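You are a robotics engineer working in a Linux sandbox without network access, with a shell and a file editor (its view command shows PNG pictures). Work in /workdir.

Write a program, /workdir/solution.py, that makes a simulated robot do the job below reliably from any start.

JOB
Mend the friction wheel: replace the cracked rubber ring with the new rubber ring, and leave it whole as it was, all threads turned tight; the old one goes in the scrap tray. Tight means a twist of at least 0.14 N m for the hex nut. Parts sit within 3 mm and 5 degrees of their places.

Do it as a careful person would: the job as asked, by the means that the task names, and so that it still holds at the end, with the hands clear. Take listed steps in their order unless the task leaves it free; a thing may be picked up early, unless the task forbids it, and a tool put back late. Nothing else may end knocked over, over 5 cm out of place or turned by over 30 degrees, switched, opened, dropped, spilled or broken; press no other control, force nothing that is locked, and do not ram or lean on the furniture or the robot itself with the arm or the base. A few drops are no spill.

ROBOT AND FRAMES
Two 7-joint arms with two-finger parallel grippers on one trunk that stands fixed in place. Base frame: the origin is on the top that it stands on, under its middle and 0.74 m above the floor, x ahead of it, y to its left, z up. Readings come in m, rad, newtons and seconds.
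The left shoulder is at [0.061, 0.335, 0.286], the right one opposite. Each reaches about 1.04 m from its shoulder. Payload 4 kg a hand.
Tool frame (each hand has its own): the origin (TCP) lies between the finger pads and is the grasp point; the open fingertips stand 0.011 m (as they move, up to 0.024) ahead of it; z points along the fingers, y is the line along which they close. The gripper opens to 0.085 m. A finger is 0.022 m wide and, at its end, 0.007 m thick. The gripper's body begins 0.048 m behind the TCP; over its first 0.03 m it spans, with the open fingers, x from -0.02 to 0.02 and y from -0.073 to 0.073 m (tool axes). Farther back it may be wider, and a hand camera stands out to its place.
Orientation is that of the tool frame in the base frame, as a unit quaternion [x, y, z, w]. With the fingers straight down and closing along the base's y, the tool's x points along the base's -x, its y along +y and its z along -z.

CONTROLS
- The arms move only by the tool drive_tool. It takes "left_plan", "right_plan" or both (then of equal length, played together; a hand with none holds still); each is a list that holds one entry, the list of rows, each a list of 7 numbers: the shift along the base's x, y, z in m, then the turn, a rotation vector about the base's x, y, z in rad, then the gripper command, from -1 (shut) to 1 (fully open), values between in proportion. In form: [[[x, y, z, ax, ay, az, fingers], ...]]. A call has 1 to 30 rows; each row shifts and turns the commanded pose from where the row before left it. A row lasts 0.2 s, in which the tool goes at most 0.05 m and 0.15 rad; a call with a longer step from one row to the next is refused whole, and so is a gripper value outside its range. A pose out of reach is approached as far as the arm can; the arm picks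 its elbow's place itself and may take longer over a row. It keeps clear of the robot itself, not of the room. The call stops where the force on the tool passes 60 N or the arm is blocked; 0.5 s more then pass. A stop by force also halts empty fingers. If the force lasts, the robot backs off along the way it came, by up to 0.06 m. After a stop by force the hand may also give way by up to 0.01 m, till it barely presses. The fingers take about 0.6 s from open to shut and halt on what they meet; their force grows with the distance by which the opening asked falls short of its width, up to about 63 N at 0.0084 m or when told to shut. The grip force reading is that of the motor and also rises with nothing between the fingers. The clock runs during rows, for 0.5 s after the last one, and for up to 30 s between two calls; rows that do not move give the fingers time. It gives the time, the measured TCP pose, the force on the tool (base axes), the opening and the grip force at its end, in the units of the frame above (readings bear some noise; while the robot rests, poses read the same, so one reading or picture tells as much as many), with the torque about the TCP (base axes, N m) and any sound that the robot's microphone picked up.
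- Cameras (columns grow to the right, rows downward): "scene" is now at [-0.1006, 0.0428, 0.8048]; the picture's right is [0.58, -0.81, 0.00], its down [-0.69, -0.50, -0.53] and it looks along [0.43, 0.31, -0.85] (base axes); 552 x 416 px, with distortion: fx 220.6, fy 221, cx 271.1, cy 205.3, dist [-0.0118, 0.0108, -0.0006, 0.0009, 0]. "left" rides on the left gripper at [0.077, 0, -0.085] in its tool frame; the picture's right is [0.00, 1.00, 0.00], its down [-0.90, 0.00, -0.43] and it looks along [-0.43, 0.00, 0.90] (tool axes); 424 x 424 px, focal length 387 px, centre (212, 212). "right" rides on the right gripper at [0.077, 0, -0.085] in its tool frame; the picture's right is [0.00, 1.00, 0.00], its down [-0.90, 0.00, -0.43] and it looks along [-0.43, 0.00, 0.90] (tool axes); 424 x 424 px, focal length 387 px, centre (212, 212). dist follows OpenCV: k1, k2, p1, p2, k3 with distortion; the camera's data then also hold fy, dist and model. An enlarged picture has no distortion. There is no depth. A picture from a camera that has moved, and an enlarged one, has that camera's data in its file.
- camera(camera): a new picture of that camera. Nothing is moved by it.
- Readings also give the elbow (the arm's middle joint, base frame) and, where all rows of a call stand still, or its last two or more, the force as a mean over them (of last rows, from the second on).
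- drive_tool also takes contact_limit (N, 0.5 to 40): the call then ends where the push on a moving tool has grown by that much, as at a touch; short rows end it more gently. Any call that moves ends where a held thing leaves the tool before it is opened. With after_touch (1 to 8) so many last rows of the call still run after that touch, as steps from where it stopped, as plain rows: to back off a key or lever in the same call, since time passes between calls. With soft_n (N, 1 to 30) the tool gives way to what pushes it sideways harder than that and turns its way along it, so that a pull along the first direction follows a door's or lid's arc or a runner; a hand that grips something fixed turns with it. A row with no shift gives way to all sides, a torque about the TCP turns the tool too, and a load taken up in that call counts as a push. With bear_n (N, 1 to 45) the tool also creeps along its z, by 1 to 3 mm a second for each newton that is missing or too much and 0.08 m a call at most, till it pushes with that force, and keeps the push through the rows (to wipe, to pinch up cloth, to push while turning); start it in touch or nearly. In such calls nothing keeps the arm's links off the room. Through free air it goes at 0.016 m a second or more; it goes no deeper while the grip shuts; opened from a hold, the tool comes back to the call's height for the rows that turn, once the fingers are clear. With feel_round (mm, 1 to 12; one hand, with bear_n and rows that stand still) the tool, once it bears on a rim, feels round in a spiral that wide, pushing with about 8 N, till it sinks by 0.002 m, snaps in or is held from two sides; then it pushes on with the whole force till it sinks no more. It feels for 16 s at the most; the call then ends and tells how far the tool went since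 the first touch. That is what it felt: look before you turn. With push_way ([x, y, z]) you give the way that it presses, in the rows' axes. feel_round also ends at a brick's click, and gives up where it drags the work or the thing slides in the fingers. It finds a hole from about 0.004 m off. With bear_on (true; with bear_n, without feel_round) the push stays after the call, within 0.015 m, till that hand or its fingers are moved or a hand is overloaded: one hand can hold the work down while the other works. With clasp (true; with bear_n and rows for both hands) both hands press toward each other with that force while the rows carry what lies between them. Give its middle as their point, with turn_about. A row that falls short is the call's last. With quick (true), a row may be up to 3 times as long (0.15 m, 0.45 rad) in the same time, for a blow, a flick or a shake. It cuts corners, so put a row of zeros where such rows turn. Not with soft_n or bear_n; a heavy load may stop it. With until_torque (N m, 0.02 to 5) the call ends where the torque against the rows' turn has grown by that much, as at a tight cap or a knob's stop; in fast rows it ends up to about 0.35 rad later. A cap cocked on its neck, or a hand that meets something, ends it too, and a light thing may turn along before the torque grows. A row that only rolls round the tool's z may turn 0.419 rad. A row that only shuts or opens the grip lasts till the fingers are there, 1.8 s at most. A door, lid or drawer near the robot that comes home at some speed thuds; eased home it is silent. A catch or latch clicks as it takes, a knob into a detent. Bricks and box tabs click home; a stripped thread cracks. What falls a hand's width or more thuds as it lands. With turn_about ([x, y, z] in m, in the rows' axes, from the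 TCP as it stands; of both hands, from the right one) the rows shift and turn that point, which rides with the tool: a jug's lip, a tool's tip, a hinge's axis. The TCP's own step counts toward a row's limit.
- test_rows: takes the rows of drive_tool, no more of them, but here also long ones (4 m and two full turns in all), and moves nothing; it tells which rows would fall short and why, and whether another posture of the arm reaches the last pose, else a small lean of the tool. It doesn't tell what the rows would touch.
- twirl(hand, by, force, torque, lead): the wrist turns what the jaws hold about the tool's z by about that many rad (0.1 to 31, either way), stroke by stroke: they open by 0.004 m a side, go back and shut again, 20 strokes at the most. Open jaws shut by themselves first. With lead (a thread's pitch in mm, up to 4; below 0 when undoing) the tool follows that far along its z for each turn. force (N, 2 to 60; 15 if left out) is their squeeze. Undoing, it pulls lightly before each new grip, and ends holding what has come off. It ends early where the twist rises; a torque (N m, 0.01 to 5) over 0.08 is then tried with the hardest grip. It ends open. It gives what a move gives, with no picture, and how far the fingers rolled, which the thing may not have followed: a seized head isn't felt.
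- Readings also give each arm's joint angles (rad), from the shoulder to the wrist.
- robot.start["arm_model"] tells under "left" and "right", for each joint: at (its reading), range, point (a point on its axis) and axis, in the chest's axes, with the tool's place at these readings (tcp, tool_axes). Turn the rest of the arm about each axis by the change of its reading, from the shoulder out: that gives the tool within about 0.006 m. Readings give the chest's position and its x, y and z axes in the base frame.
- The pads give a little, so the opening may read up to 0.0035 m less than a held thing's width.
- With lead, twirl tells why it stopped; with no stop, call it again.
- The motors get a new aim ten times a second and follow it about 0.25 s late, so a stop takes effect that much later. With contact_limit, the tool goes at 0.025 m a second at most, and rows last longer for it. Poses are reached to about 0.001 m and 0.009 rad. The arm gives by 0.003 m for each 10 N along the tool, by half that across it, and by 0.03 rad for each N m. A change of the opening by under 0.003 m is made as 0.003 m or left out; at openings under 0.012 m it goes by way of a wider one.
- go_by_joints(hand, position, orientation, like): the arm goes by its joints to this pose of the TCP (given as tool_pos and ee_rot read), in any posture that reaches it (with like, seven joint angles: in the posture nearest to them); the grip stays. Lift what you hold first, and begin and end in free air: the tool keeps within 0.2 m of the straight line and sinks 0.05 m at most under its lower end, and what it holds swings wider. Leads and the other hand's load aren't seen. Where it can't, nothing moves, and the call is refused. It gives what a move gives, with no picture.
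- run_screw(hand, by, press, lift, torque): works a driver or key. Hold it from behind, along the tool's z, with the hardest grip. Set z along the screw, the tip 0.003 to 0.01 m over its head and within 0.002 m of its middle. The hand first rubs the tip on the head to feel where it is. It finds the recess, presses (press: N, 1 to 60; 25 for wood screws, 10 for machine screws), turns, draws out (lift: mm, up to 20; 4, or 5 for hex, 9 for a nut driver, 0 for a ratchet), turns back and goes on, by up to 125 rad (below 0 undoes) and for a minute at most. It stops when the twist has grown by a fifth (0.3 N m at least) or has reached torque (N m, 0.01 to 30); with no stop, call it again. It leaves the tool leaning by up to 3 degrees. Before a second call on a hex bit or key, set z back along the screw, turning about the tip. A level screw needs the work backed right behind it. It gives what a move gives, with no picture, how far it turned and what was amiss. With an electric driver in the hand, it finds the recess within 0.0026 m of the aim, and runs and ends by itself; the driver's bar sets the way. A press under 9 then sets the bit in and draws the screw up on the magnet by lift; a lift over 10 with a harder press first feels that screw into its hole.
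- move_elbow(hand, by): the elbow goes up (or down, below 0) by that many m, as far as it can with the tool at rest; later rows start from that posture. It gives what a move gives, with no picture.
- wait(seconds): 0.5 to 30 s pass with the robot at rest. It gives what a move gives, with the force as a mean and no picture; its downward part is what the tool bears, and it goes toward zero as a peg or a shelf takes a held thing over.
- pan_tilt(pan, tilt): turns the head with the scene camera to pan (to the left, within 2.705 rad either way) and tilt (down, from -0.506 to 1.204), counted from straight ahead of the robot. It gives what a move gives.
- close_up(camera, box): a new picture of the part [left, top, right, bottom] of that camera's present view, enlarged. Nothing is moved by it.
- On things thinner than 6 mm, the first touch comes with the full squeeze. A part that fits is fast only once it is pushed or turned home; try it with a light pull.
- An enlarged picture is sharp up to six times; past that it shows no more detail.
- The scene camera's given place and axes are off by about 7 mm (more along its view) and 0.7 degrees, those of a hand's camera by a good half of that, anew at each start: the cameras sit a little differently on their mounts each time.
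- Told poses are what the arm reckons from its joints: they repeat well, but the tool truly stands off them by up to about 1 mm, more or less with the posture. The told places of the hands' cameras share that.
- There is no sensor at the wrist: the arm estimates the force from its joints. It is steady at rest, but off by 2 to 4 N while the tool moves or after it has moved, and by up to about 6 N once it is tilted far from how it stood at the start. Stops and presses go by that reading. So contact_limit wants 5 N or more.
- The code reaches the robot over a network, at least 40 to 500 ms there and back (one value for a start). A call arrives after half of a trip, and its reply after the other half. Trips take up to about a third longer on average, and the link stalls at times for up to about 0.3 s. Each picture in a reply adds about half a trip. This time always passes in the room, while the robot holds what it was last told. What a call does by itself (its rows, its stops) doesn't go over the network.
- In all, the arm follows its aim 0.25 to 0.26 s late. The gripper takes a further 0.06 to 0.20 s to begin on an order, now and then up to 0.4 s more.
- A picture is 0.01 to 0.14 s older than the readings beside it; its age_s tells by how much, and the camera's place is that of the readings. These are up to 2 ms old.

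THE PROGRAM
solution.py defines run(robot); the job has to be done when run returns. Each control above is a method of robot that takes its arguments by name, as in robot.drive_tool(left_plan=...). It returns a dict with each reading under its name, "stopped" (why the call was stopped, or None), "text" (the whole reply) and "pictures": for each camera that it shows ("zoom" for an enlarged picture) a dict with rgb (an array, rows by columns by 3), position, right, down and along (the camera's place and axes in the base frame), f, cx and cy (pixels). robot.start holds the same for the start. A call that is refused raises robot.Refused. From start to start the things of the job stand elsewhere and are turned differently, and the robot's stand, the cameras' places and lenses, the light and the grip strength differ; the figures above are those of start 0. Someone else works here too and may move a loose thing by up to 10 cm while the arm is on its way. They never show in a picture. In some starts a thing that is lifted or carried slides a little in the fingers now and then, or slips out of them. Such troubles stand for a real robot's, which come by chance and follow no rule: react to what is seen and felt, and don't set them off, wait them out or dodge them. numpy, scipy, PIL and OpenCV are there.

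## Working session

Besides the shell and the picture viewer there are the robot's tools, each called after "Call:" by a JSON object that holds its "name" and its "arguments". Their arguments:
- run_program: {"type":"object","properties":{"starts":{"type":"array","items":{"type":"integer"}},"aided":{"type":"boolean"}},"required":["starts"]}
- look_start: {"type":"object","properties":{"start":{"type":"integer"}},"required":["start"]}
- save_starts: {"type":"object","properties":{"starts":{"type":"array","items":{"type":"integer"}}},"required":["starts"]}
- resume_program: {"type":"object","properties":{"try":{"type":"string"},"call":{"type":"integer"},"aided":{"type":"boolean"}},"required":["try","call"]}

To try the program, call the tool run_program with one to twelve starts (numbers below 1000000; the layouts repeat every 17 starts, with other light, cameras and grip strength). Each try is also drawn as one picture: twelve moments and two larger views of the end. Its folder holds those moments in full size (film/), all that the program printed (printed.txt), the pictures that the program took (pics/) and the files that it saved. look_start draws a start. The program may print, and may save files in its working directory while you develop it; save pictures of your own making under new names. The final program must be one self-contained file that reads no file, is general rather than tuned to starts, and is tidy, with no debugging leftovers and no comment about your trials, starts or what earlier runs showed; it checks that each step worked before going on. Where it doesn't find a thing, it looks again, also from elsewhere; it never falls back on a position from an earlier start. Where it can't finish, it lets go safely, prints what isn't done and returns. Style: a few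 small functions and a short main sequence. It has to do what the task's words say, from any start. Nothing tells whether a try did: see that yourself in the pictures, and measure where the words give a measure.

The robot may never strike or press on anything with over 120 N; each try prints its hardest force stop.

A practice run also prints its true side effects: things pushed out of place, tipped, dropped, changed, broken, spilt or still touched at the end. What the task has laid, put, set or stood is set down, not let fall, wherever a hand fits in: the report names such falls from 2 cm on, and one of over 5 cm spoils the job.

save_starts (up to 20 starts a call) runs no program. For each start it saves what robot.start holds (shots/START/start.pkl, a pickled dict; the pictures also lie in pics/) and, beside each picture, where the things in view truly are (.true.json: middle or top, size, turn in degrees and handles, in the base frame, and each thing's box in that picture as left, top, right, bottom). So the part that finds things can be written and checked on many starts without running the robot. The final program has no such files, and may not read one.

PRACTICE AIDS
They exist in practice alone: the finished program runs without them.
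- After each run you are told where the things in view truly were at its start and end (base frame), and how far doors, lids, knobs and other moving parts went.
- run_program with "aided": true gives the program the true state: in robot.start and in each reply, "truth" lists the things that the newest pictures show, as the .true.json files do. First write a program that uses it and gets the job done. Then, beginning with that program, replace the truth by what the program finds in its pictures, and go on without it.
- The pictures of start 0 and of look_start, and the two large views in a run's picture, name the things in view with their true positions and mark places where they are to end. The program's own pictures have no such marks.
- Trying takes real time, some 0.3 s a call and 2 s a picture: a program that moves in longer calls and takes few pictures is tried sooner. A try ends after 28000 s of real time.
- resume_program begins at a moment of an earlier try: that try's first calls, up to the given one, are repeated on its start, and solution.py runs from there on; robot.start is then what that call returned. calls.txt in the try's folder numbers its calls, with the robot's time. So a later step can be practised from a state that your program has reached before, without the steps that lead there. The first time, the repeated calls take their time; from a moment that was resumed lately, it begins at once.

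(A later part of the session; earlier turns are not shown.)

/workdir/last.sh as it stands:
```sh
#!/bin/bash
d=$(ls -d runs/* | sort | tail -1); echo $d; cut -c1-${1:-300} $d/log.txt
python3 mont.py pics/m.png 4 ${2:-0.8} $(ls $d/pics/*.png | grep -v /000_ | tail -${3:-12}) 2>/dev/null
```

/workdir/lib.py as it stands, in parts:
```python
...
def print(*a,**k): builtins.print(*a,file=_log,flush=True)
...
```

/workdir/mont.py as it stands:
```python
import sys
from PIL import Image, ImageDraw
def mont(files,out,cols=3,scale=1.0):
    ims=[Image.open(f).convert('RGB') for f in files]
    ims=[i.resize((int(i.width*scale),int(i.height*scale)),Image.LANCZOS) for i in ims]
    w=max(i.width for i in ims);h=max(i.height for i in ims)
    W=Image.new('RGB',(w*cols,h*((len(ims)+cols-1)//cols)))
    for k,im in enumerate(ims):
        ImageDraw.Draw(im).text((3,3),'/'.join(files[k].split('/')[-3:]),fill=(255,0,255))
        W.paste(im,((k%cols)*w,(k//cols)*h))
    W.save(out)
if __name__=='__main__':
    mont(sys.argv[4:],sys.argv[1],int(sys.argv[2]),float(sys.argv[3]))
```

Call:
{"name": "run_program", "arguments": {"starts": [12], "aided": true}}

```text
start 12: the program ran to its end; ended at 507 s after 186 calls; force stops 0; side effects: none; picture: runs/015_start12/film.png
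truly, at the start (base frame, m): new rubber ring middle [0.309, -0.401, 0.007], turned 178.0 degrees; side plate middle [0.2, -0.22, 0.056], turned 90.0 degrees; hex nut middle [0.165, -0.22, 0.055], turned 90.0 degrees; hex nut middle [0.217, -0.25, 0.055], turned 90.0 degrees; hex nut middle [0.217, -0.19, 0.055], turned 90.0 degrees; cracked rubber ring middle [0.2, -0.22, 0.04], turned 90.0 degrees; scrap top [0.288, 0.053, 0.004], turned 115.0 degrees; scrap tray middle [0.288, 0.053, 0.015], turned 115.0 degrees
truly, at the end (base frame, m): new rubber ring middle [0.309, -0.401, 0.007], turned 178.0 degrees; side plate middle [0.2, -0.22, 0.056], turned 90.0 degrees; hex nut middle [0.217, -0.25, 0.055], turned 92.0 degrees; cracked rubber ring middle [0.198, -0.22, 0.04], turned 91.0 degrees; socket wrench middle [0.074, -0.117, 0.057], turned 69.0 degrees; wrench stand middle [0.074, -0.117, 0.019], turned 69.0 degrees; leaflet middle [-0.142, -0.261, 0.133], turned 91.0 degrees
```

```bash
cd /workdir; ./last.sh 260 0.8 8
```

```text
runs/015_start12
break 0.0135
break 0.0135
break 0.0132
0.0129
time 112.30000000000001
pull0 t=152.8 p [ 0.2172 -0.1899  0.0834] e [-0.3 -0.2 -5.9] yaw 89.9 tilt 0.3 F [-0.2, 2.6, 0.6] Tz -0.05 w 0.0129 gf 29.7 q37 [0.984, -2.225] stopped in row 4 (left hand): the force on the tool changed by as much as was asked; the commanded pose now lies on 
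   TRUE ('hex nut', [0.165, -0.22, 0.055], 91.0, 0) ('hex nut', [0.217, -0.25, 0.055], 90.0, 0) ('hex nut', [0.217, -0.19, 0.062], 60.0, 0)
pull1 t=159.6 p [ 0.2178 -0.1897  0.0897] e [ 0.3 -0.   0.2] yaw 89.8 tilt 0.3 F [-0.5, 0.2, 0.9] Tz -0.21 w 0.0129 gf 30.2 q37 [0.983, -2.227] 
   TRUE ('hex nut', [0.165, -0.22, 0.055], 91.0, 0) ('hex nut', [0.217, -0.25, 0.055], 90.0, 0) ('hex nut', [0.218, -0.19, 0.069], 120.0, 0)
set t=166.3 p [ 0.3397 -0.1101  0.0263] e [-0.3 -0.1  6.3] yaw 0.1 tilt 0.2 F [0.7, 3.7, 4.3] Tz -0.02 w 0.0129 gf 30.4 q37 [0.548, -0.543] stopped in row 6 (left hand): the force on the tool changed by as much as was asked; the commanded pose now lies on the 
   TRUE ('hex nut', [0.165, -0.22, 0.055], 91.0, 0) ('hex nut', [0.217, -0.25, 0.055], 90.0, 0) ('hex nut', [0.339, -0.11, 0.005], 30.0, 0)
break 0.0139
break 0.0145
break 0.0149
break 0.0149
break 0.0149
0.0149
rows t=302.5 p [ 0.219  -0.2502  0.0849] e [1.5 0.1 2.6] yaw -52.6 tilt 0.4 F [-1.3, 0.9, 2.0] Tz -0.02 w 0.0076 gf 0.1 q37 [0.635, -0.023] stopped in row 3 (left hand): the held thing left the tool; the commanded pose is now the measured one
time 111.5
pull0 t=319.9 p [ 0.2186 -0.2503  0.0923] e [-0.4 -0.1  0.4] yaw 7.2 tilt 0.5 F [1.6, 1.1, 1.3] Tz -0.09 w 0.0089 gf 0.0 q37 [1.169, -0.833] 
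   TRUE ('hex nut', [0.165, -0.22, 0.055], 91.0, 0) ('hex nut', [0.217, -0.25, 0.055], 92.0, 0) ('hex nut', [0.339, -0.11, 0.005], 30.0, 0)
set t=325.2 p [ 0.2948 -0.1097  0.0248] e [-0.2  0.3  4.8] yaw 0.2 tilt 0.3 F [0.1, 0.6, 3.2] Tz -0.08 w 0.0092 gf 0.5 q37 [1.096, -0.239] stopped in row 5 (left hand): the force on the tool changed by as much as was asked; the commanded pose now lies on the r
   TRUE ('hex nut', [0.165, -0.22, 0.055], 91.0, 0) ('hex nut', [0.217, -0.25, 0.055], 92.0, 0) ('hex nut', [0.339, -0.11, 0.005], 30.0, 0)
break 0.0135
break 0.0135
break 0.0132
0.0129
time 110.10000000000002
pull0 t=467.2 p [ 0.1648 -0.2204  0.0832] e [-0.2 -0.4 -6.1] yaw 29.9 tilt 0.4 F [1.8, 0.7, 0.4] Tz -0.12 w 0.0129 gf 30.1 q37 [0.789, -1.405] stopped in row 4 (left hand): the force on the tool changed by as much as was asked; the commanded pose now lies on t
   TRUE ('hex nut', [0.165, -0.22, 0.062], 60.0, 0) ('hex nut', [0.217, -0.25, 0.055], 92.0, 0) ('hex nut', [0.339, -0.11, 0.005], 30.0, 0)
pull1 t=474.8 p [ 0.1646 -0.2198  0.0899] e [-0.4  0.2  0.4] yaw 29.5 tilt 0.4 F [0.1, 2.5, -0.5] Tz -0.05 w 0.0129 gf 30.7 q37 [0.791, -1.405] 
   TRUE ('hex nut', [0.165, -0.219, 0.069], 120.0, 0) ('hex nut', [0.217, -0.25, 0.055], 92.0, 0) ('hex nut', [0.339, -0.11, 0.005], 30.0, 0)
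set t=479.9 p [ 0.25   -0.1105  0.0259] e [ 0.  -0.5  5.9] yaw -0.3 tilt 0.6 F [-0.3, 1.7, 2.4] Tz -0.14 w 0.0129 gf 30.5 q37 [0.574, -0.604] stopped in row 6 (left hand): the force on the tool changed by as much as was asked; the commanded pose now lies on th
   TRUE ('hex nut', [0.25, -0.11, 0.005], 90.0, 0) ('hex nut', [0.217, -0.25, 0.055], 92.0, 0) ('hex nut', [0.339, -0.11, 0.005], 30.0, 0)
move t=486.0 p [ 0.2001 -0.2201  0.075 ] e [ 0.1 -0.1  0. ] yaw 0.3 tilt 0.5 F [2.9, -1.0, -0.5] Tz -0.38 w 0.0327 gf 62.4 q37 [0.628, -0.915] 
move t=487.4 p [ 0.2001 -0.22    0.0749] e [  0.1   0.  -35.1] yaw 0.3 tilt 0.5 F [2.1, -0.8, -0.8] Tz -0.38 w 0.0327 gf 63.2 q37 [0.625, -0.915] stopped in row 3 (left hand): the force on the tool changed by as much as was asked; the commanded pose now lies o
   TRUE ('new rub', [0.309, -0.401, 0.007], 178.0, 0) ('side pl', [0.2, -0.22, 0.056], 90.0, 0) ('hex nut', [0.25, -0.11, 0.005], 90.0, 0) ('hex nut', [0.217, -0.25, 0.055], 92.0, 0) ('hex nut', [0.339, -0.11, 0.005], 30.0, 0) ('cracked', [0.2, -0.22, 0.04], 9
move t=489.0 p [ 0.2121 -0.2212  0.0791] e [-132.9   -1.2  -30.9] yaw -2.8 tilt 19.2 F [2.1, 2.5, -0.5] Tz -0.4 w 0.0327 gf 62.8 q37 [0.571, -0.693] stopped in row 4 (left hand): the arm was blocked (hand on something outside); the commanded pose is now the me
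move t=490.4 p [ 0.2604 -0.2241  0.0777] e [-84.6  -4.1  37.7] yaw -4.9 tilt 37.2 F [-0.7, 5.6, 3.1] Tz 0.29 w 0.0205 gf 0.1 q37 [0.492, -0.658] stopped in row 4 (left hand): the arm was blocked (hand on something outside); the commanded pose is now the measur
set t=497.0 p [ 0.3299 -0.2253  0.0298] e [-3.  -4.7  1.6] yaw -5.2 tilt 33.3 F [3.2, 1.1, 1.0] Tz 0.17 w 0.0205 gf 0.1 q37 [0.494, -0.695] 
set t=498.7 p [ 0.3368 -0.2249  0.0268] e [-8.2 -4.9  6.8] yaw -5.2 tilt 33.4 F [2.7, 2.1, 1.7] Tz 0.36 w 0.0205 gf 0.2 q37 [0.489, -0.714] stopped in row 5 (left hand): the force on the tool changed by as much as was asked; the commanded pose now lies on the 
move t=500.0 p [ 0.3357 -0.2245  0.0247] e [-1.1  0.4 -2.1] yaw -4.9 tilt 32.9 F [1.9, 0.0, 0.5] Tz 0.17 w 0.0505 gf 0.0 q37 [0.492, -0.696] 
move t=501.2 p [ 0.3444 -0.2196  0.1188] e [-0.6  0.4 -1.2] yaw -4.8 tilt 32.8 F [1.5, 2.6, 1.8] Tz 0.28 w 0.0851 gf 0.0 q37 [0.468, -0.789] 
   TRUE ('new rub', [0.309, -0.401, 0.007], 178.0, 0) ('side pl', [0.2, -0.22, 0.056], 90.0, 0) ('hex nut', [0.25, -0.11, 0.005], 90.0, 0) ('hex nut', [0.217, -0.25, 0.055], 92.0, 0) ('hex nut', [0.339, -0.11, 0.005], 30.0, 0) ('cracked', [0.198, -0.22, 0.04],
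move t=503.5 p [ 0.2001 -0.2198  0.1173] e [ 0.1  0.2 -2.7] yaw -4.9 tilt 32.9 F [2.0, 1.5, 2.8] Tz 0.27 w 0.0851 gf 0.2 q37 [0.483, -0.67] 
   TRUE ('new rub', [0.309, -0.401, 0.007], 178.0, 0) ('side pl', [0.2, -0.22, 0.056], 90.0, 0) ('hex nut', [0.25, -0.11, 0.005], 90.0, 0) ('hex nut', [0.217, -0.25, 0.055], 92.0, 0) ('hex nut', [0.339, -0.11, 0.005], 30.0, 0) ('cracked', [0.198, -0.22, 0.04],
move t=505.2 p [ 0.2439 -0.2199  0.064 ] e [-1.1  0.1 -1. ] yaw 0.3 tilt 34.0 F [2.6, 0.5, -0.2] Tz 0.01 w 0.0851 gf 0.0 q37 [0.497, -0.66] 
move t=506.9 p [ 0.1998 -0.2199  0.1197] e [-0.2  0.1 -0.3] yaw 0.5 tilt 0.6 F [1.2, 1.4, -0.1] Tz -0.18 w 0.0851 gf 0.0 q37 [0.785, -0.89] 
```

View /workdir/pics/m.png

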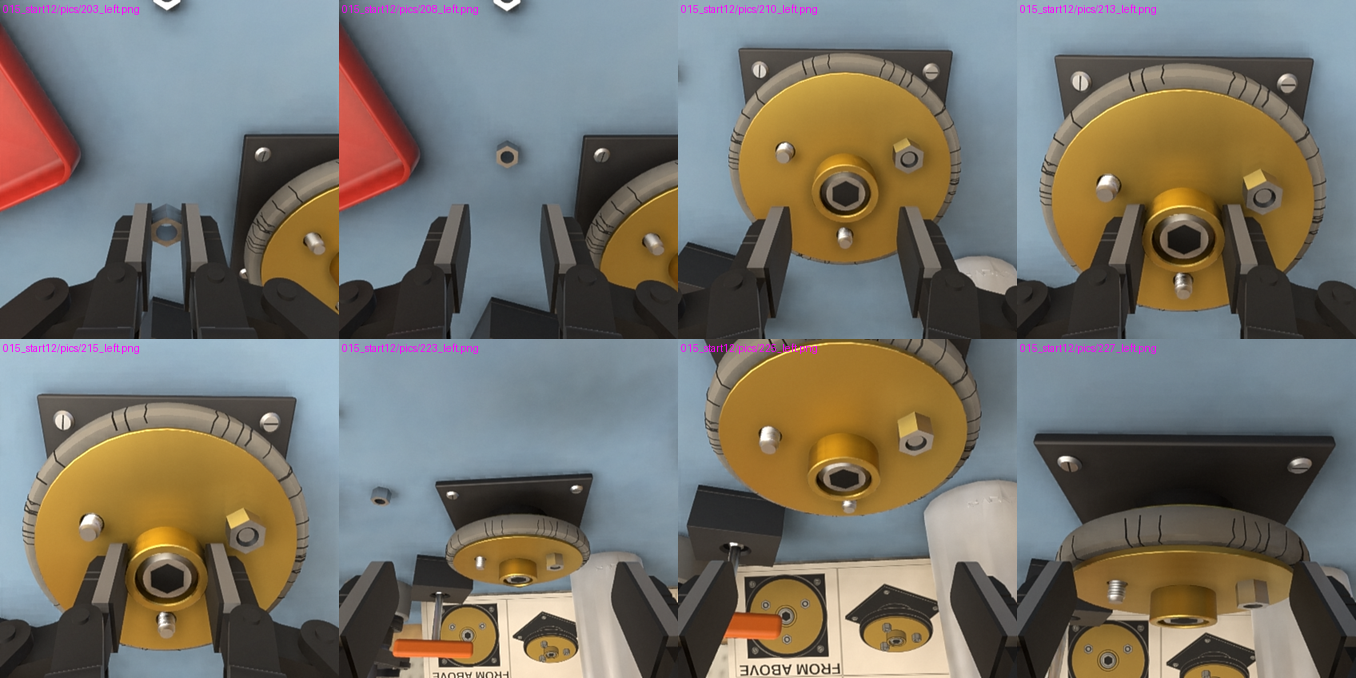

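```bash
cd /workdir && ls && cat lib.py && cat solution.py && cat last.sh mont.py && ls runs
```

```text
__pycache__
last.sh
lib.py
mont.py
pics
runs
shots
solution.py
start0
import numpy as np, math, builtins
from scipy.spatial.transform import Rotation as Rot
_log=open('log.txt','w')
def print(*a,**k): builtins.print(*a,file=_log,flush=True)
D=math.radians
np.set_printoptions(precision=4, suppress=True, linewidth=200)
def wrap(a,p=2*math.pi): return (a+p/2)%p-p/2
def down(yaw):
    c,s=math.cos(yaw),math.sin(yaw)
    return Rot.from_matrix(np.array([[c,s,0],[s,-c,0],[0,0,-1.]]))
def gcmd(w): return float(np.clip(w/0.085*2-1,-1,1))
class Arm:
    def __init__(s,robot,side,w=0.085):
        s.robot=robot; s.side=side; s.r=robot.start if 'clock' in robot.start else robot.wait(seconds=0.5); s.g=gcmd(w)
        s.sh=np.array([0.061,0.335 if side=='left' else -0.335]); s.sync(); s.quiet=False
    def sync(s): s.cp=s.pos; s.cr=s.rot
    def az(s,p): return math.atan2(p[1]-s.sh[1],p[0]-s.sh[0])
    def take(s,r,tag=''):
        s.r=r
        if not s.quiet or head(r): print(tag,'t=%.1f'%r['clock'],'p',s.pos,'e',np.round((s.pos-s.cp)*1000,1),'yaw %.1f'%math.degrees(s.yaw),'tilt %.1f'%s.tilt,'F',r[s.side+'_force'],'Tz',r[s.side+'_ft_torque'][2],'w',r[s.side+'_gripper_width'],'gf',r[s.side+'_grasp_force'],'q37',r[s.side+'_joint angles'][2::4],head(r)[:200])
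        if r['stopped'] or np.linalg.norm(s.pos-s.cp)>0.006: s.sync()
        return r
    @property
    def pos(s): return np.array(s.r[s.side+'_tool_pos'])
    @property
    def rot(s): return Rot.from_quat(s.r[s.side+'_ee_rot'])
    @property
    def yaw(s):
        m=s.rot.as_matrix(); return math.atan2(m[1,0],m[0,0])
    @property
    def cyaw(s):
        m=s.cr.as_matrix(); return math.atan2(m[1,0],m[0,0])
    @property
    def tilt(s): return math.degrees(math.acos(min(1,-s.rot.as_matrix()[2,2])))
    def rows(s,rows,tag='rows',**kw):
        s.g=rows[-1][6]
        for r in rows: s.cp=s.cp+r[:3]; s.cr=Rot.from_rotvec(r[3:6])*s.cr
        return s.take(s.robot.drive_tool(**{s.side+'_plan':[[list(map(float,r)) for r in rows]]},**kw),tag)
    def plan(s,p=None,yaw=None,w=None,step=0.045,astep=0.14,hold=0,rot=None,turn=None):
        p=s.cp if p is None else np.array(p,float)
        d=p-s.cp; a=np.zeros(3)
        if rot is not None: a=(rot*s.cr.inv()).as_rotvec()
        if yaw is not None:
            q7=s.r[s.side+'_joint angles'][6]*(1 if s.side=='left' else -1)
            a[2]=wrap(yaw-s.az(p))+s.az(p)-(s.az(s.cp)-q7+wrap(s.cyaw-s.az(s.cp)+q7))
        if turn is not None: a[2]=turn
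        g=s.g if w is None else gcmd(w)
        n=max(1,math.ceil(np.linalg.norm(d)/step),math.ceil(np.linalg.norm(a)/astep))
        return [[*(d/n),*(a/n),g]]*n+[[0]*6+[g]]*hold
    def move(s,p=None,yaw=None,w=None,step=0.045,astep=0.14,hold=0,tag='move',rot=None,turn=None,**kw):
        rows=s.plan(p,yaw,w,step,astep,hold,rot,turn)
        for i in range(0,len(rows),30):
            r=s.rows(rows[i:i+30],tag,**kw)
            if r['stopped']: break
        return r
    def test(s,rows):
        r=s.robot.test_rows(**{s.side+'_plan':[[list(map(float,r)) for r in rows]]}); return r
def truth(r,names=('hex nut',)):
    print('   TRUE',*[(t['name'][:7],t.get('centre'),t['yaw'],t.get('tilt')) for t in r.get('truth',[]) if t['name'] in names])
def thing(r,name): return [t for t in r['truth'] if t['name']==name]
def head(r):
    return ' | '.join(l for l in r['text'].split('\n') if not l.startswith(('left_','right_','left joints','right joints','chest','head','clock','stops so far')))
def pose(yaw,lean=0.0): return Rot.from_rotvec([0,0,yaw])*Rot.from_rotvec([0,lean,0])*down(0)
def stroke(A,a,dz,S,O,back=True,lead_in=0.0):
    n=math.ceil(abs(a)/0.36); z=[0]*6
    rows=[z+[S]]+[[0,0,0,0,0,a/n,S]]*n+[[0,0,dz,0,0,0,S]]+[z+[S]]
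    if back: rows+=[z+[O]]+[[0,0,0,0,0,-a/n,O]]*n+[z+[O]]
    return rows
import sys; sys.path.insert(0,'/workdir')
from lib import *
ALL=('hex nut','side plate','cracked rubber ring','new rubber ring')
def run(robot):
    W=np.array([0.2,-0.22,0]); A=Arm(robot,'left'); A.quiet=True
    A.move([0.28,-0.12,0.25])
    for yaw,z in ((-100,0.12),(-40,0.10),(20,0.12),(60,0.10)):
        A.move(W+[0,0,z],D(yaw),hold=1); robot.camera(camera='left')
    O,S=gcmd(0.019),gcmd(0.009)
    for i,(az,yaw) in enumerate(((60,60),(-60,-60),(180,0))):
        n=W+0.035*np.array([math.cos(D(az)),math.sin(D(az)),0])
        A.move(n+[0,0,0.10],D(yaw),w=0.02,hold=1);A.move(n+[0,0,0.076],hold=1)
        for k in range(5):
            A.move(w=0,hold=1); A.move(turn=D(12),astep=0.04,hold=3); w=A.r['left_gripper_width']
            A.move(w=0.02); A.move(turn=-D(8))
            print('break',w)
            if w<0.0134: break
        A.move(w=0,hold=1);A.move(yaw=D(yaw+30),hold=2); print(A.r['left_gripper_width']); A.move(w=0.019); A.move(yaw=D(yaw-30),hold=1)
        t0=A.r['clock']
        for k in range(17): A.rows(stroke(A,D(60),0.00125/6,S,O)*2)
        print('time',A.r['clock']-t0)
        for k in range(6):
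            A.rows(stroke(A,D(60),0.00125/6,S,O,back=False)); p=A.cp.copy()
            A.quiet=False
            r=A.move(p+[0,0,0.006],step=0.002,contact_limit=7,tag='pull%d'%k); A.quiet=True
            truth(robot.camera(camera='left'))
            if not r['stopped']: break
            A.move(p,hold=1); A.move(w=0.019); A.move(turn=-D(60),astep=0.36,hold=1)
        A.move(A.cp+[0,0,0.01])
        spot=np.array([0.34-0.045*i,-0.11,0])
        A.move(spot+[0,0,0.1],0); robot.camera(camera='left'); A.move(spot+[0,0,0.035]); A.quiet=False
        A.move(spot+[0,0,0.02],step=0.003,contact_limit=7,tag='set'); A.quiet=True
        A.move(w=0.03,hold=1); A.move(spot+[0,0,0.1]); truth(robot.camera(camera='left'))
    A.move(W+[0,0,0.11],0,w=0.045,hold=1); robot.camera(camera='left')
    A.move(W+[0,0,0.075],hold=1); A.quiet=False
    A.move(w=0.02,hold=2); robot.camera(camera='left')
    A.move(W+[0,0,0.11],step=0.004,contact_limit=15); truth(robot.camera(camera='left'),ALL)
    spot=np.array([0.345,-0.22,0])
    A.move(spot+[0,0,0.11]); A.move(spot+[0,0,0.04]); A.move(spot+[0,0,0.02],step=0.003,contact_limit=7,tag='set')
    A.move(w=0.05,hold=1); A.move(spot+[0,0,0.12],w=0.085); truth(robot.camera(camera='left'),ALL)
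    A.move(W+[0,0,0.12]); truth(robot.camera(camera='left'),ALL)
    A.move(W+[0.045,0,0.065],rot=pose(0,0.6)); robot.camera(camera='left')
    A.move(W+[0,0,0.12],rot=pose(0))
#!/bin/bash
d=$(ls -d runs/* | sort | tail -1); echo $d; cut -c1-${1:-300} $d/log.txt
python3 mont.py pics/m.png 4 ${2:-0.8} $(ls $d/pics/*.png | grep -v /000_ | tail -${3:-12}) 2>/dev/null
import sys
from PIL import Image, ImageDraw
def mont(files,out,cols=3,scale=1.0):
    ims=[Image.open(f).convert('RGB') for f in files]
    ims=[i.resize((int(i.width*scale),int(i.height*scale)),Image.LANCZOS) for i in ims]
    w=max(i.width for i in ims);h=max(i.height for i in ims)
    W=Image.new('RGB',(w*cols,h*((len(ims)+cols-1)//cols)))
    for k,im in enumerate(ims):
        ImageDraw.Draw(im).text((3,3),'/'.join(files[k].split('/')[-3:]),fill=(255,0,255))
        W.paste(im,((k%cols)*w,(k//cols)*h))
    W.save(out)
if __name__=='__main__':
    mont(sys.argv[4:],sys.argv[1],int(sys.argv[2]),float(sys.argv[3]))
002_start10
003_start12
004_start12
005_start12
006_start12
007_start12
008_start12
009_start12
010_start10
010_start2
010_start6
011_start2
012_start0
012_start1
012_start12
012_start2
012_start4
012_start6
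013_start23
013_start40
013_start57
013_start6
013_start74
013_start91
014_start6
014_start91
015_start12
```

View /workdir/start0/pics/000_scene.png

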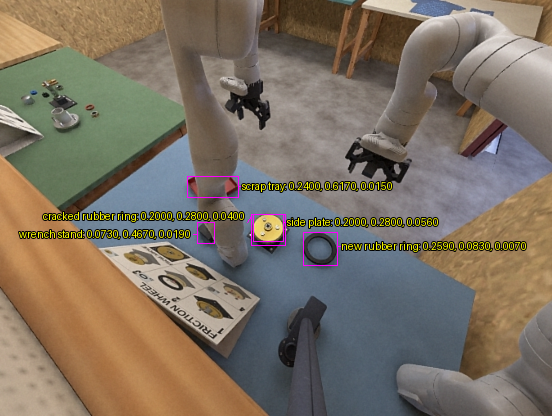

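```bash
cd /workdir && ls runs/015_start12/pics runs/006_start12/pics runs/003_start12/pics | head -120; python3 mont.py pics/m.png 4 1.0 $(ls runs/015_start12/pics/*.png | grep -v /000_ | head -12); cat shots/0/pics/*scene*.true.json | head -80
```

```text
runs/003_start12/pics:
000_left.json
000_left.png
000_right.json
000_right.png
000_scene.json
000_scene.png
004_left.json
004_left.png
005_zoom.json
005_zoom.png
007_left.json
007_left.png
009_left.json
009_left.png
010_zoom.json
010_zoom.png

runs/006_start12/pics:
000_left.json
000_left.png
000_right.json
000_right.png
000_scene.json
000_scene.png
005_left.json
005_left.png
007_left.json
007_left.png
011_left.json
011_left.png
014_left.json
014_left.png
017_left.json
017_left.png
019_left.json
019_left.png
023_right.json
023_right.png
024_zoom.json
024_zoom.png

runs/015_start12/pics:
000_left.json
000_left.png
000_right.json
000_right.png
000_scene.json
000_scene.png
003_left.json
003_left.png
006_left.json
006_left.png
008_left.json
008_left.png
010_left.json
010_left.png
068_left.json
068_left.png
075_left.json
075_left.png
078_left.json
078_left.png
084_left.json
084_left.png
141_left.json
141_left.png
144_left.json
144_left.png
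149_left.json
149_left.png
193_left.json
193_left.png
199_left.json
199_left.png
203_left.json
203_left.png
208_left.json
208_left.png
210_left.json
210_left.png
213_left.json
213_left.png
215_left.json
215_left.png
223_left.json
223_left.png
225_left.json
225_left.png
227_left.json
227_left.png
{"time_s": 0.0, "things": [{"name": "new rubber ring", "centre": [0.259, 0.083, 0.007], "size": [0.126, 0.126, 0.014], "yaw": 17.0, "tilt": 0, "foot_top_z": [0.0, 0.014], "handles": [[0.312, 0.099, 0.007], [0.243, 0.135, 0.007], [0.207, 0.067, 0.007]], "box": [303, 232, 337, 265]}, {"name": "side plate", "centre": [0.2, 0.28, 0.056], "size": [0.112, 0.112, 0.017], "yaw": 90.0, "tilt": 0, "foot_top_z": [0.047, 0.064], "box": [253, 214, 283, 241]}, {"name": "cracked rubber ring", "centre": [0.2, 0.28, 0.04], "size": [0.126, 0.126, 0.014], "yaw": 90.0, "tilt": 0, "foot_top_z": [0.033, 0.047], "handles": [[0.2, 0.335, 0.04], [0.145, 0.28, 0.04], [0.2, 0.225, 0.04]], "box": [251, 214, 285, 245]}, {"name": "scrap tray", "centre": [0.24, 0.617, 0.015], "size": [0.17, 0.17, 0.03], "yaw": 74.0, "tilt": 0, "foot_top_z": [0.0, 0.03], "box": [187, 176, 238, 197]}, {"name": "wrench stand", "centre": [0.073, 0.467, 0.019], "size": [0.07, 0.07, 0.038], "yaw": 85.0, "tilt": 0, "foot_top_z": [0.0, 0.038], "box": [197, 222, 214, 243]}]}
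```

View /workdir/pics/m.png

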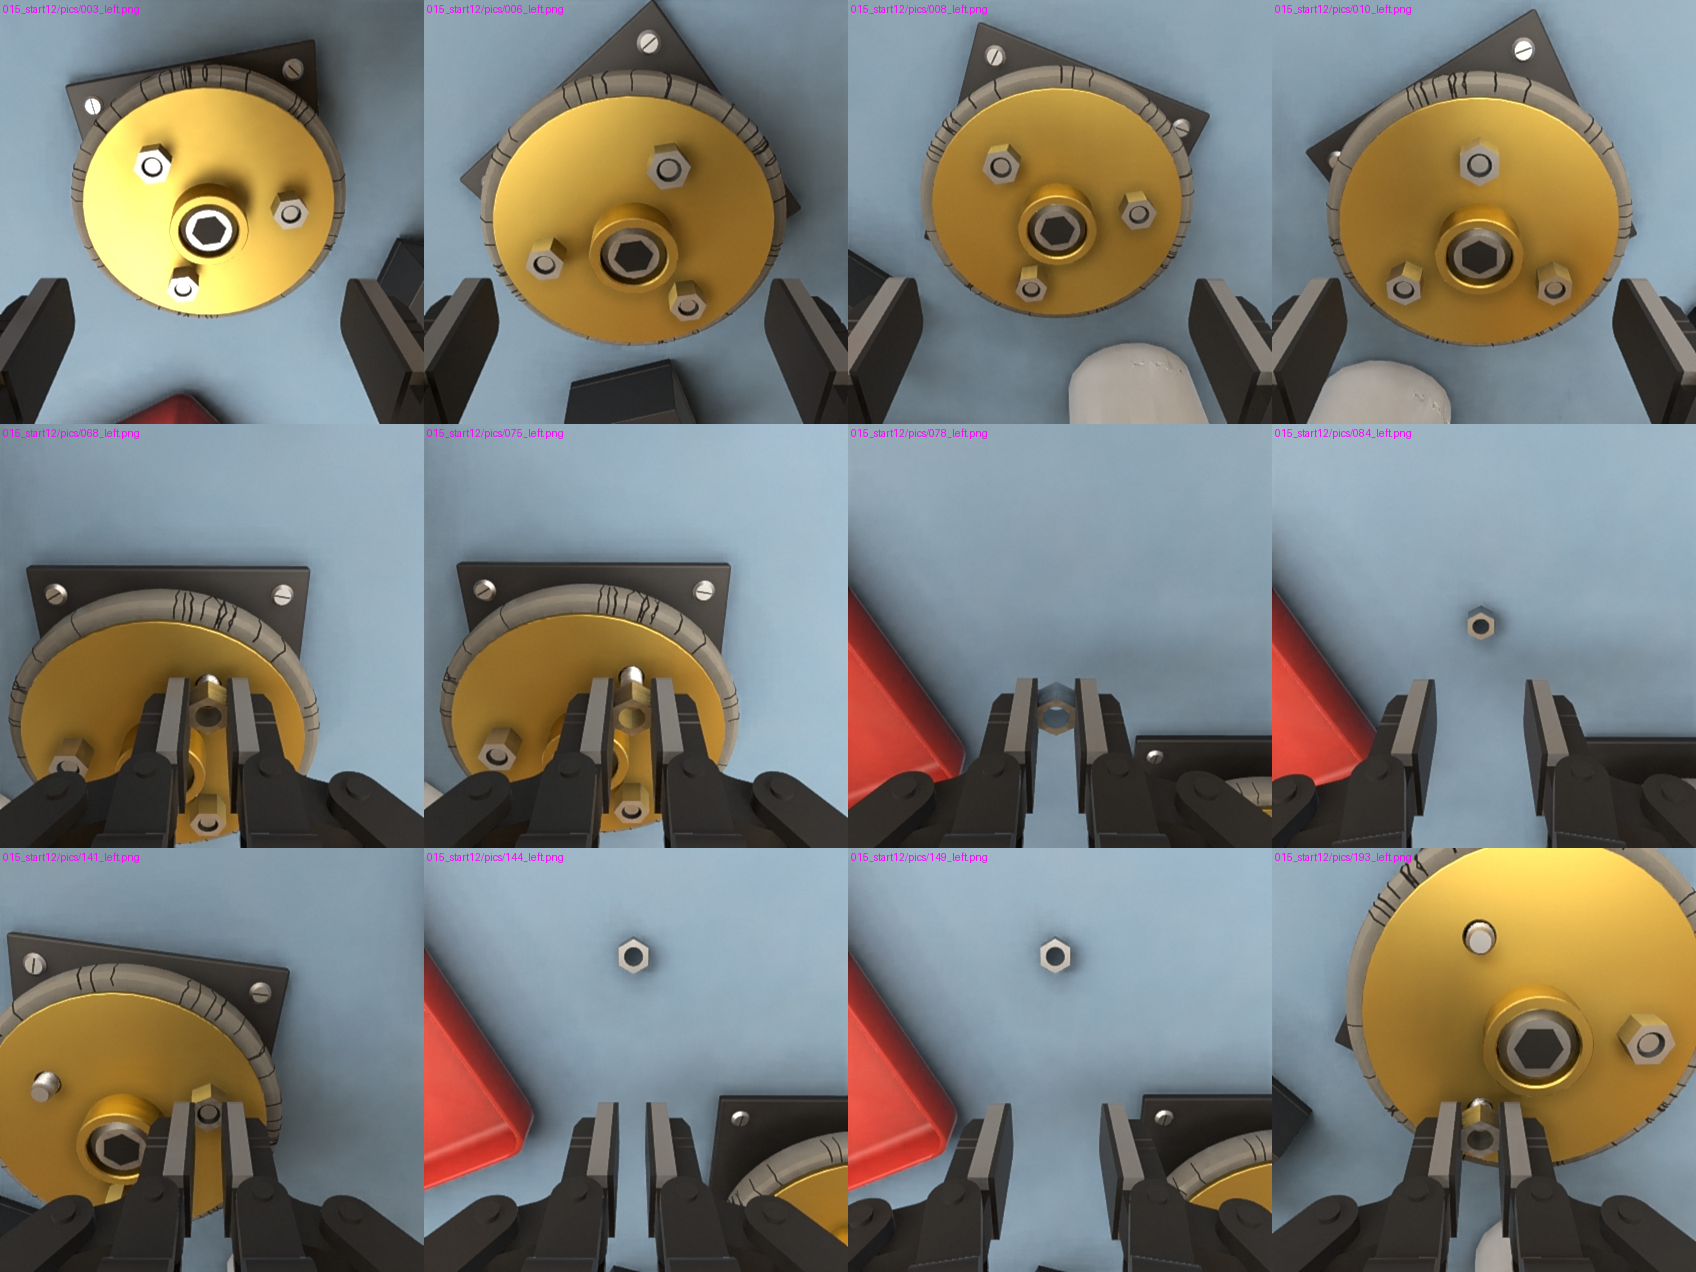

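```bash
cd /workdir && python3 mont.py pics/m.png 3 1.0 shots/{10,13,6,1,2,16}/pics/*scene.png; python3 - <<'E'
import pickle,numpy as np
for i in range(17):
    s=pickle.load(open(f'shots/{i}/start.pkl','rb'))
    print(i,s['left_tool_pos'],s['right_tool_pos'],s['left_joint angles'][6],s['right_joint angles'][6],np.round(s['pictures']['scene']['position'],3),s['head pan, tilt'], s['pictures']['left']['f'])
print(s.keys()); print({k:v for k,v in s['pictures']['scene'].items() if k!='rgb'}); print({k:v for k,v in s['pictures']['left'].items() if k!='rgb'})
E
nproc; free -g
```

```text
0 [0.394, 0.4887, 0.3129] [0.3708, 0.0634, 0.335] -2.512 2.251 [-0.101  0.043  0.805] [0.623, 1.014] 387.1
1 [0.4522, -0.0828, 0.3207] [0.4258, -0.4965, 0.2852] 2.295 -2.505 [-0.1   -0.031  0.799] [-0.482, 1.093] 387.1
2 [0.4557, -0.0564, 0.371] [0.3718, -0.5678, 0.365] 2.407 -2.424 [-0.1   -0.028  0.798] [-0.429, 1.11] 387.1
3 [0.4535, -0.0752, 0.3486] [0.4005, -0.538, 0.3709] 2.402 -2.461 [-0.117 -0.04   0.793] [-0.752, 1.196] 387.1
4 [0.4586, -0.0361, 0.3715] [0.4357, -0.5399, 0.2987] 2.449 -2.426 [-0.099 -0.023  0.797] [-0.361, 1.121] 387.1
5 [0.4551, -0.0654, 0.3709] [0.4839, -0.5083, 0.2931] 2.409 -2.457 [-0.106 -0.024  0.792] [-0.426, 1.201] 387.1
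6 [0.4205, 0.5145, 0.3559] [0.453, 0.0798, 0.2873] -2.466 2.363 [-0.101  0.025  0.796] [0.4, 1.14] 387.1
7 [0.4582, -0.0368, 0.3717] [0.4394, -0.527, 0.2778] 2.416 -2.449 [-0.101 -0.022  0.795] [-0.356, 1.154] 387.1
8 [0.4516, -0.0869, 0.3018] [0.4007, -0.4818, 0.322] 2.265 -2.555 [-0.119 -0.042  0.792] [-0.796, 1.201] 387.1
9 [0.4549, -0.0666, 0.3716] [0.3511, -0.4695, 0.3461] 2.395 -2.683 [-0.099 -0.027  0.798] [-0.419, 1.108] 387.1
10 [0.4354, 0.4553, 0.3647] [0.3747, -0.033, 0.3455] -2.56 2.382 [-0.102  0.005  0.792] [0.082, 1.203] 387.1
11 [0.459, -0.0069, 0.3721] [0.4201, -0.6244, 0.2749] 2.433 -2.365 [-0.106 -0.042  0.8  ] [-0.667, 1.082] 387.1
12 [0.4559, -0.0596, 0.372] [0.4346, -0.4512, 0.2962] 2.386 -2.501 [-0.096 -0.014  0.798] [-0.213, 1.117] 387.1
13 [0.3972, 0.4732, 0.3063] [0.3733, 0.0478, 0.3526] -2.548 2.29 [-0.104  0.017  0.792] [0.297, 1.201] 387.1
14 [0.5417, -0.0422, 0.2998] [0.4755, -0.5729, 0.3008] 2.433 -2.372 [-0.082 -0.013  0.811] [-0.164, 0.925] 387.1
15 [0.4592, -0.0179, 0.3717] [0.4576, -0.5968, 0.2661] 2.361 -2.4 [-0.1   -0.017  0.795] [-0.279, 1.15] 387.1
16 [0.4576, -0.045, 0.3716] [0.4517, -0.6031, 0.2984] 2.325 -2.347 [-0.099 -0.022  0.797] [-0.344, 1.121] 387.1
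dict_keys(['stopped', 'text', 'clock', 'left_tool_pos', 'left_ee_rot', 'left_force', 'left_ft_torque', 'left_gripper_width', 'left_grasp_force', 'left_joint angles', 'left_elbow', 'right_tool_pos', 'right_ee_rot', 'right_force', 'right_ft_torque', 'right_gripper_width', 'right_grasp_force', 'right_joint angles', 'right_elbow', 'chest position', 'chest axes', 'head pan, tilt', 'pictures', 'arm_model'])
{'position': array([-0.0986, -0.0219,  0.7972]), 'right': array([-0.3368, -0.9416,  0.    ]), 'down': array([-0.8479,  0.3033, -0.4348]), 'along': array([ 0.4094, -0.1464, -0.9005]), 'f': 218.4, 'cx': 271.1, 'cy': 205.3, 'fy': 218.8, 'dist': array([-0.0118,  0.0108, -0.0006,  0.0009,  0.    ]), 'model': 'radial', 'age_s': 0.053}
{'position': array([ 0.3809, -0.0458,  0.4563]), 'right': array([-1.e-03,  1.e+00,  9.e-04]), 'down': array([9.025e-01, 4.000e-04, 4.307e-01]), 'along': array([ 0.4307,  0.0012, -0.9025]), 'f': 387.1, 'cx': 212.0, 'cy': 212.0, 'age_s': 0.022}
2
               total        used        free      shared  buff/cache   available
Mem:               3           0           3           0           0           3
Swap:              0           0           0
```

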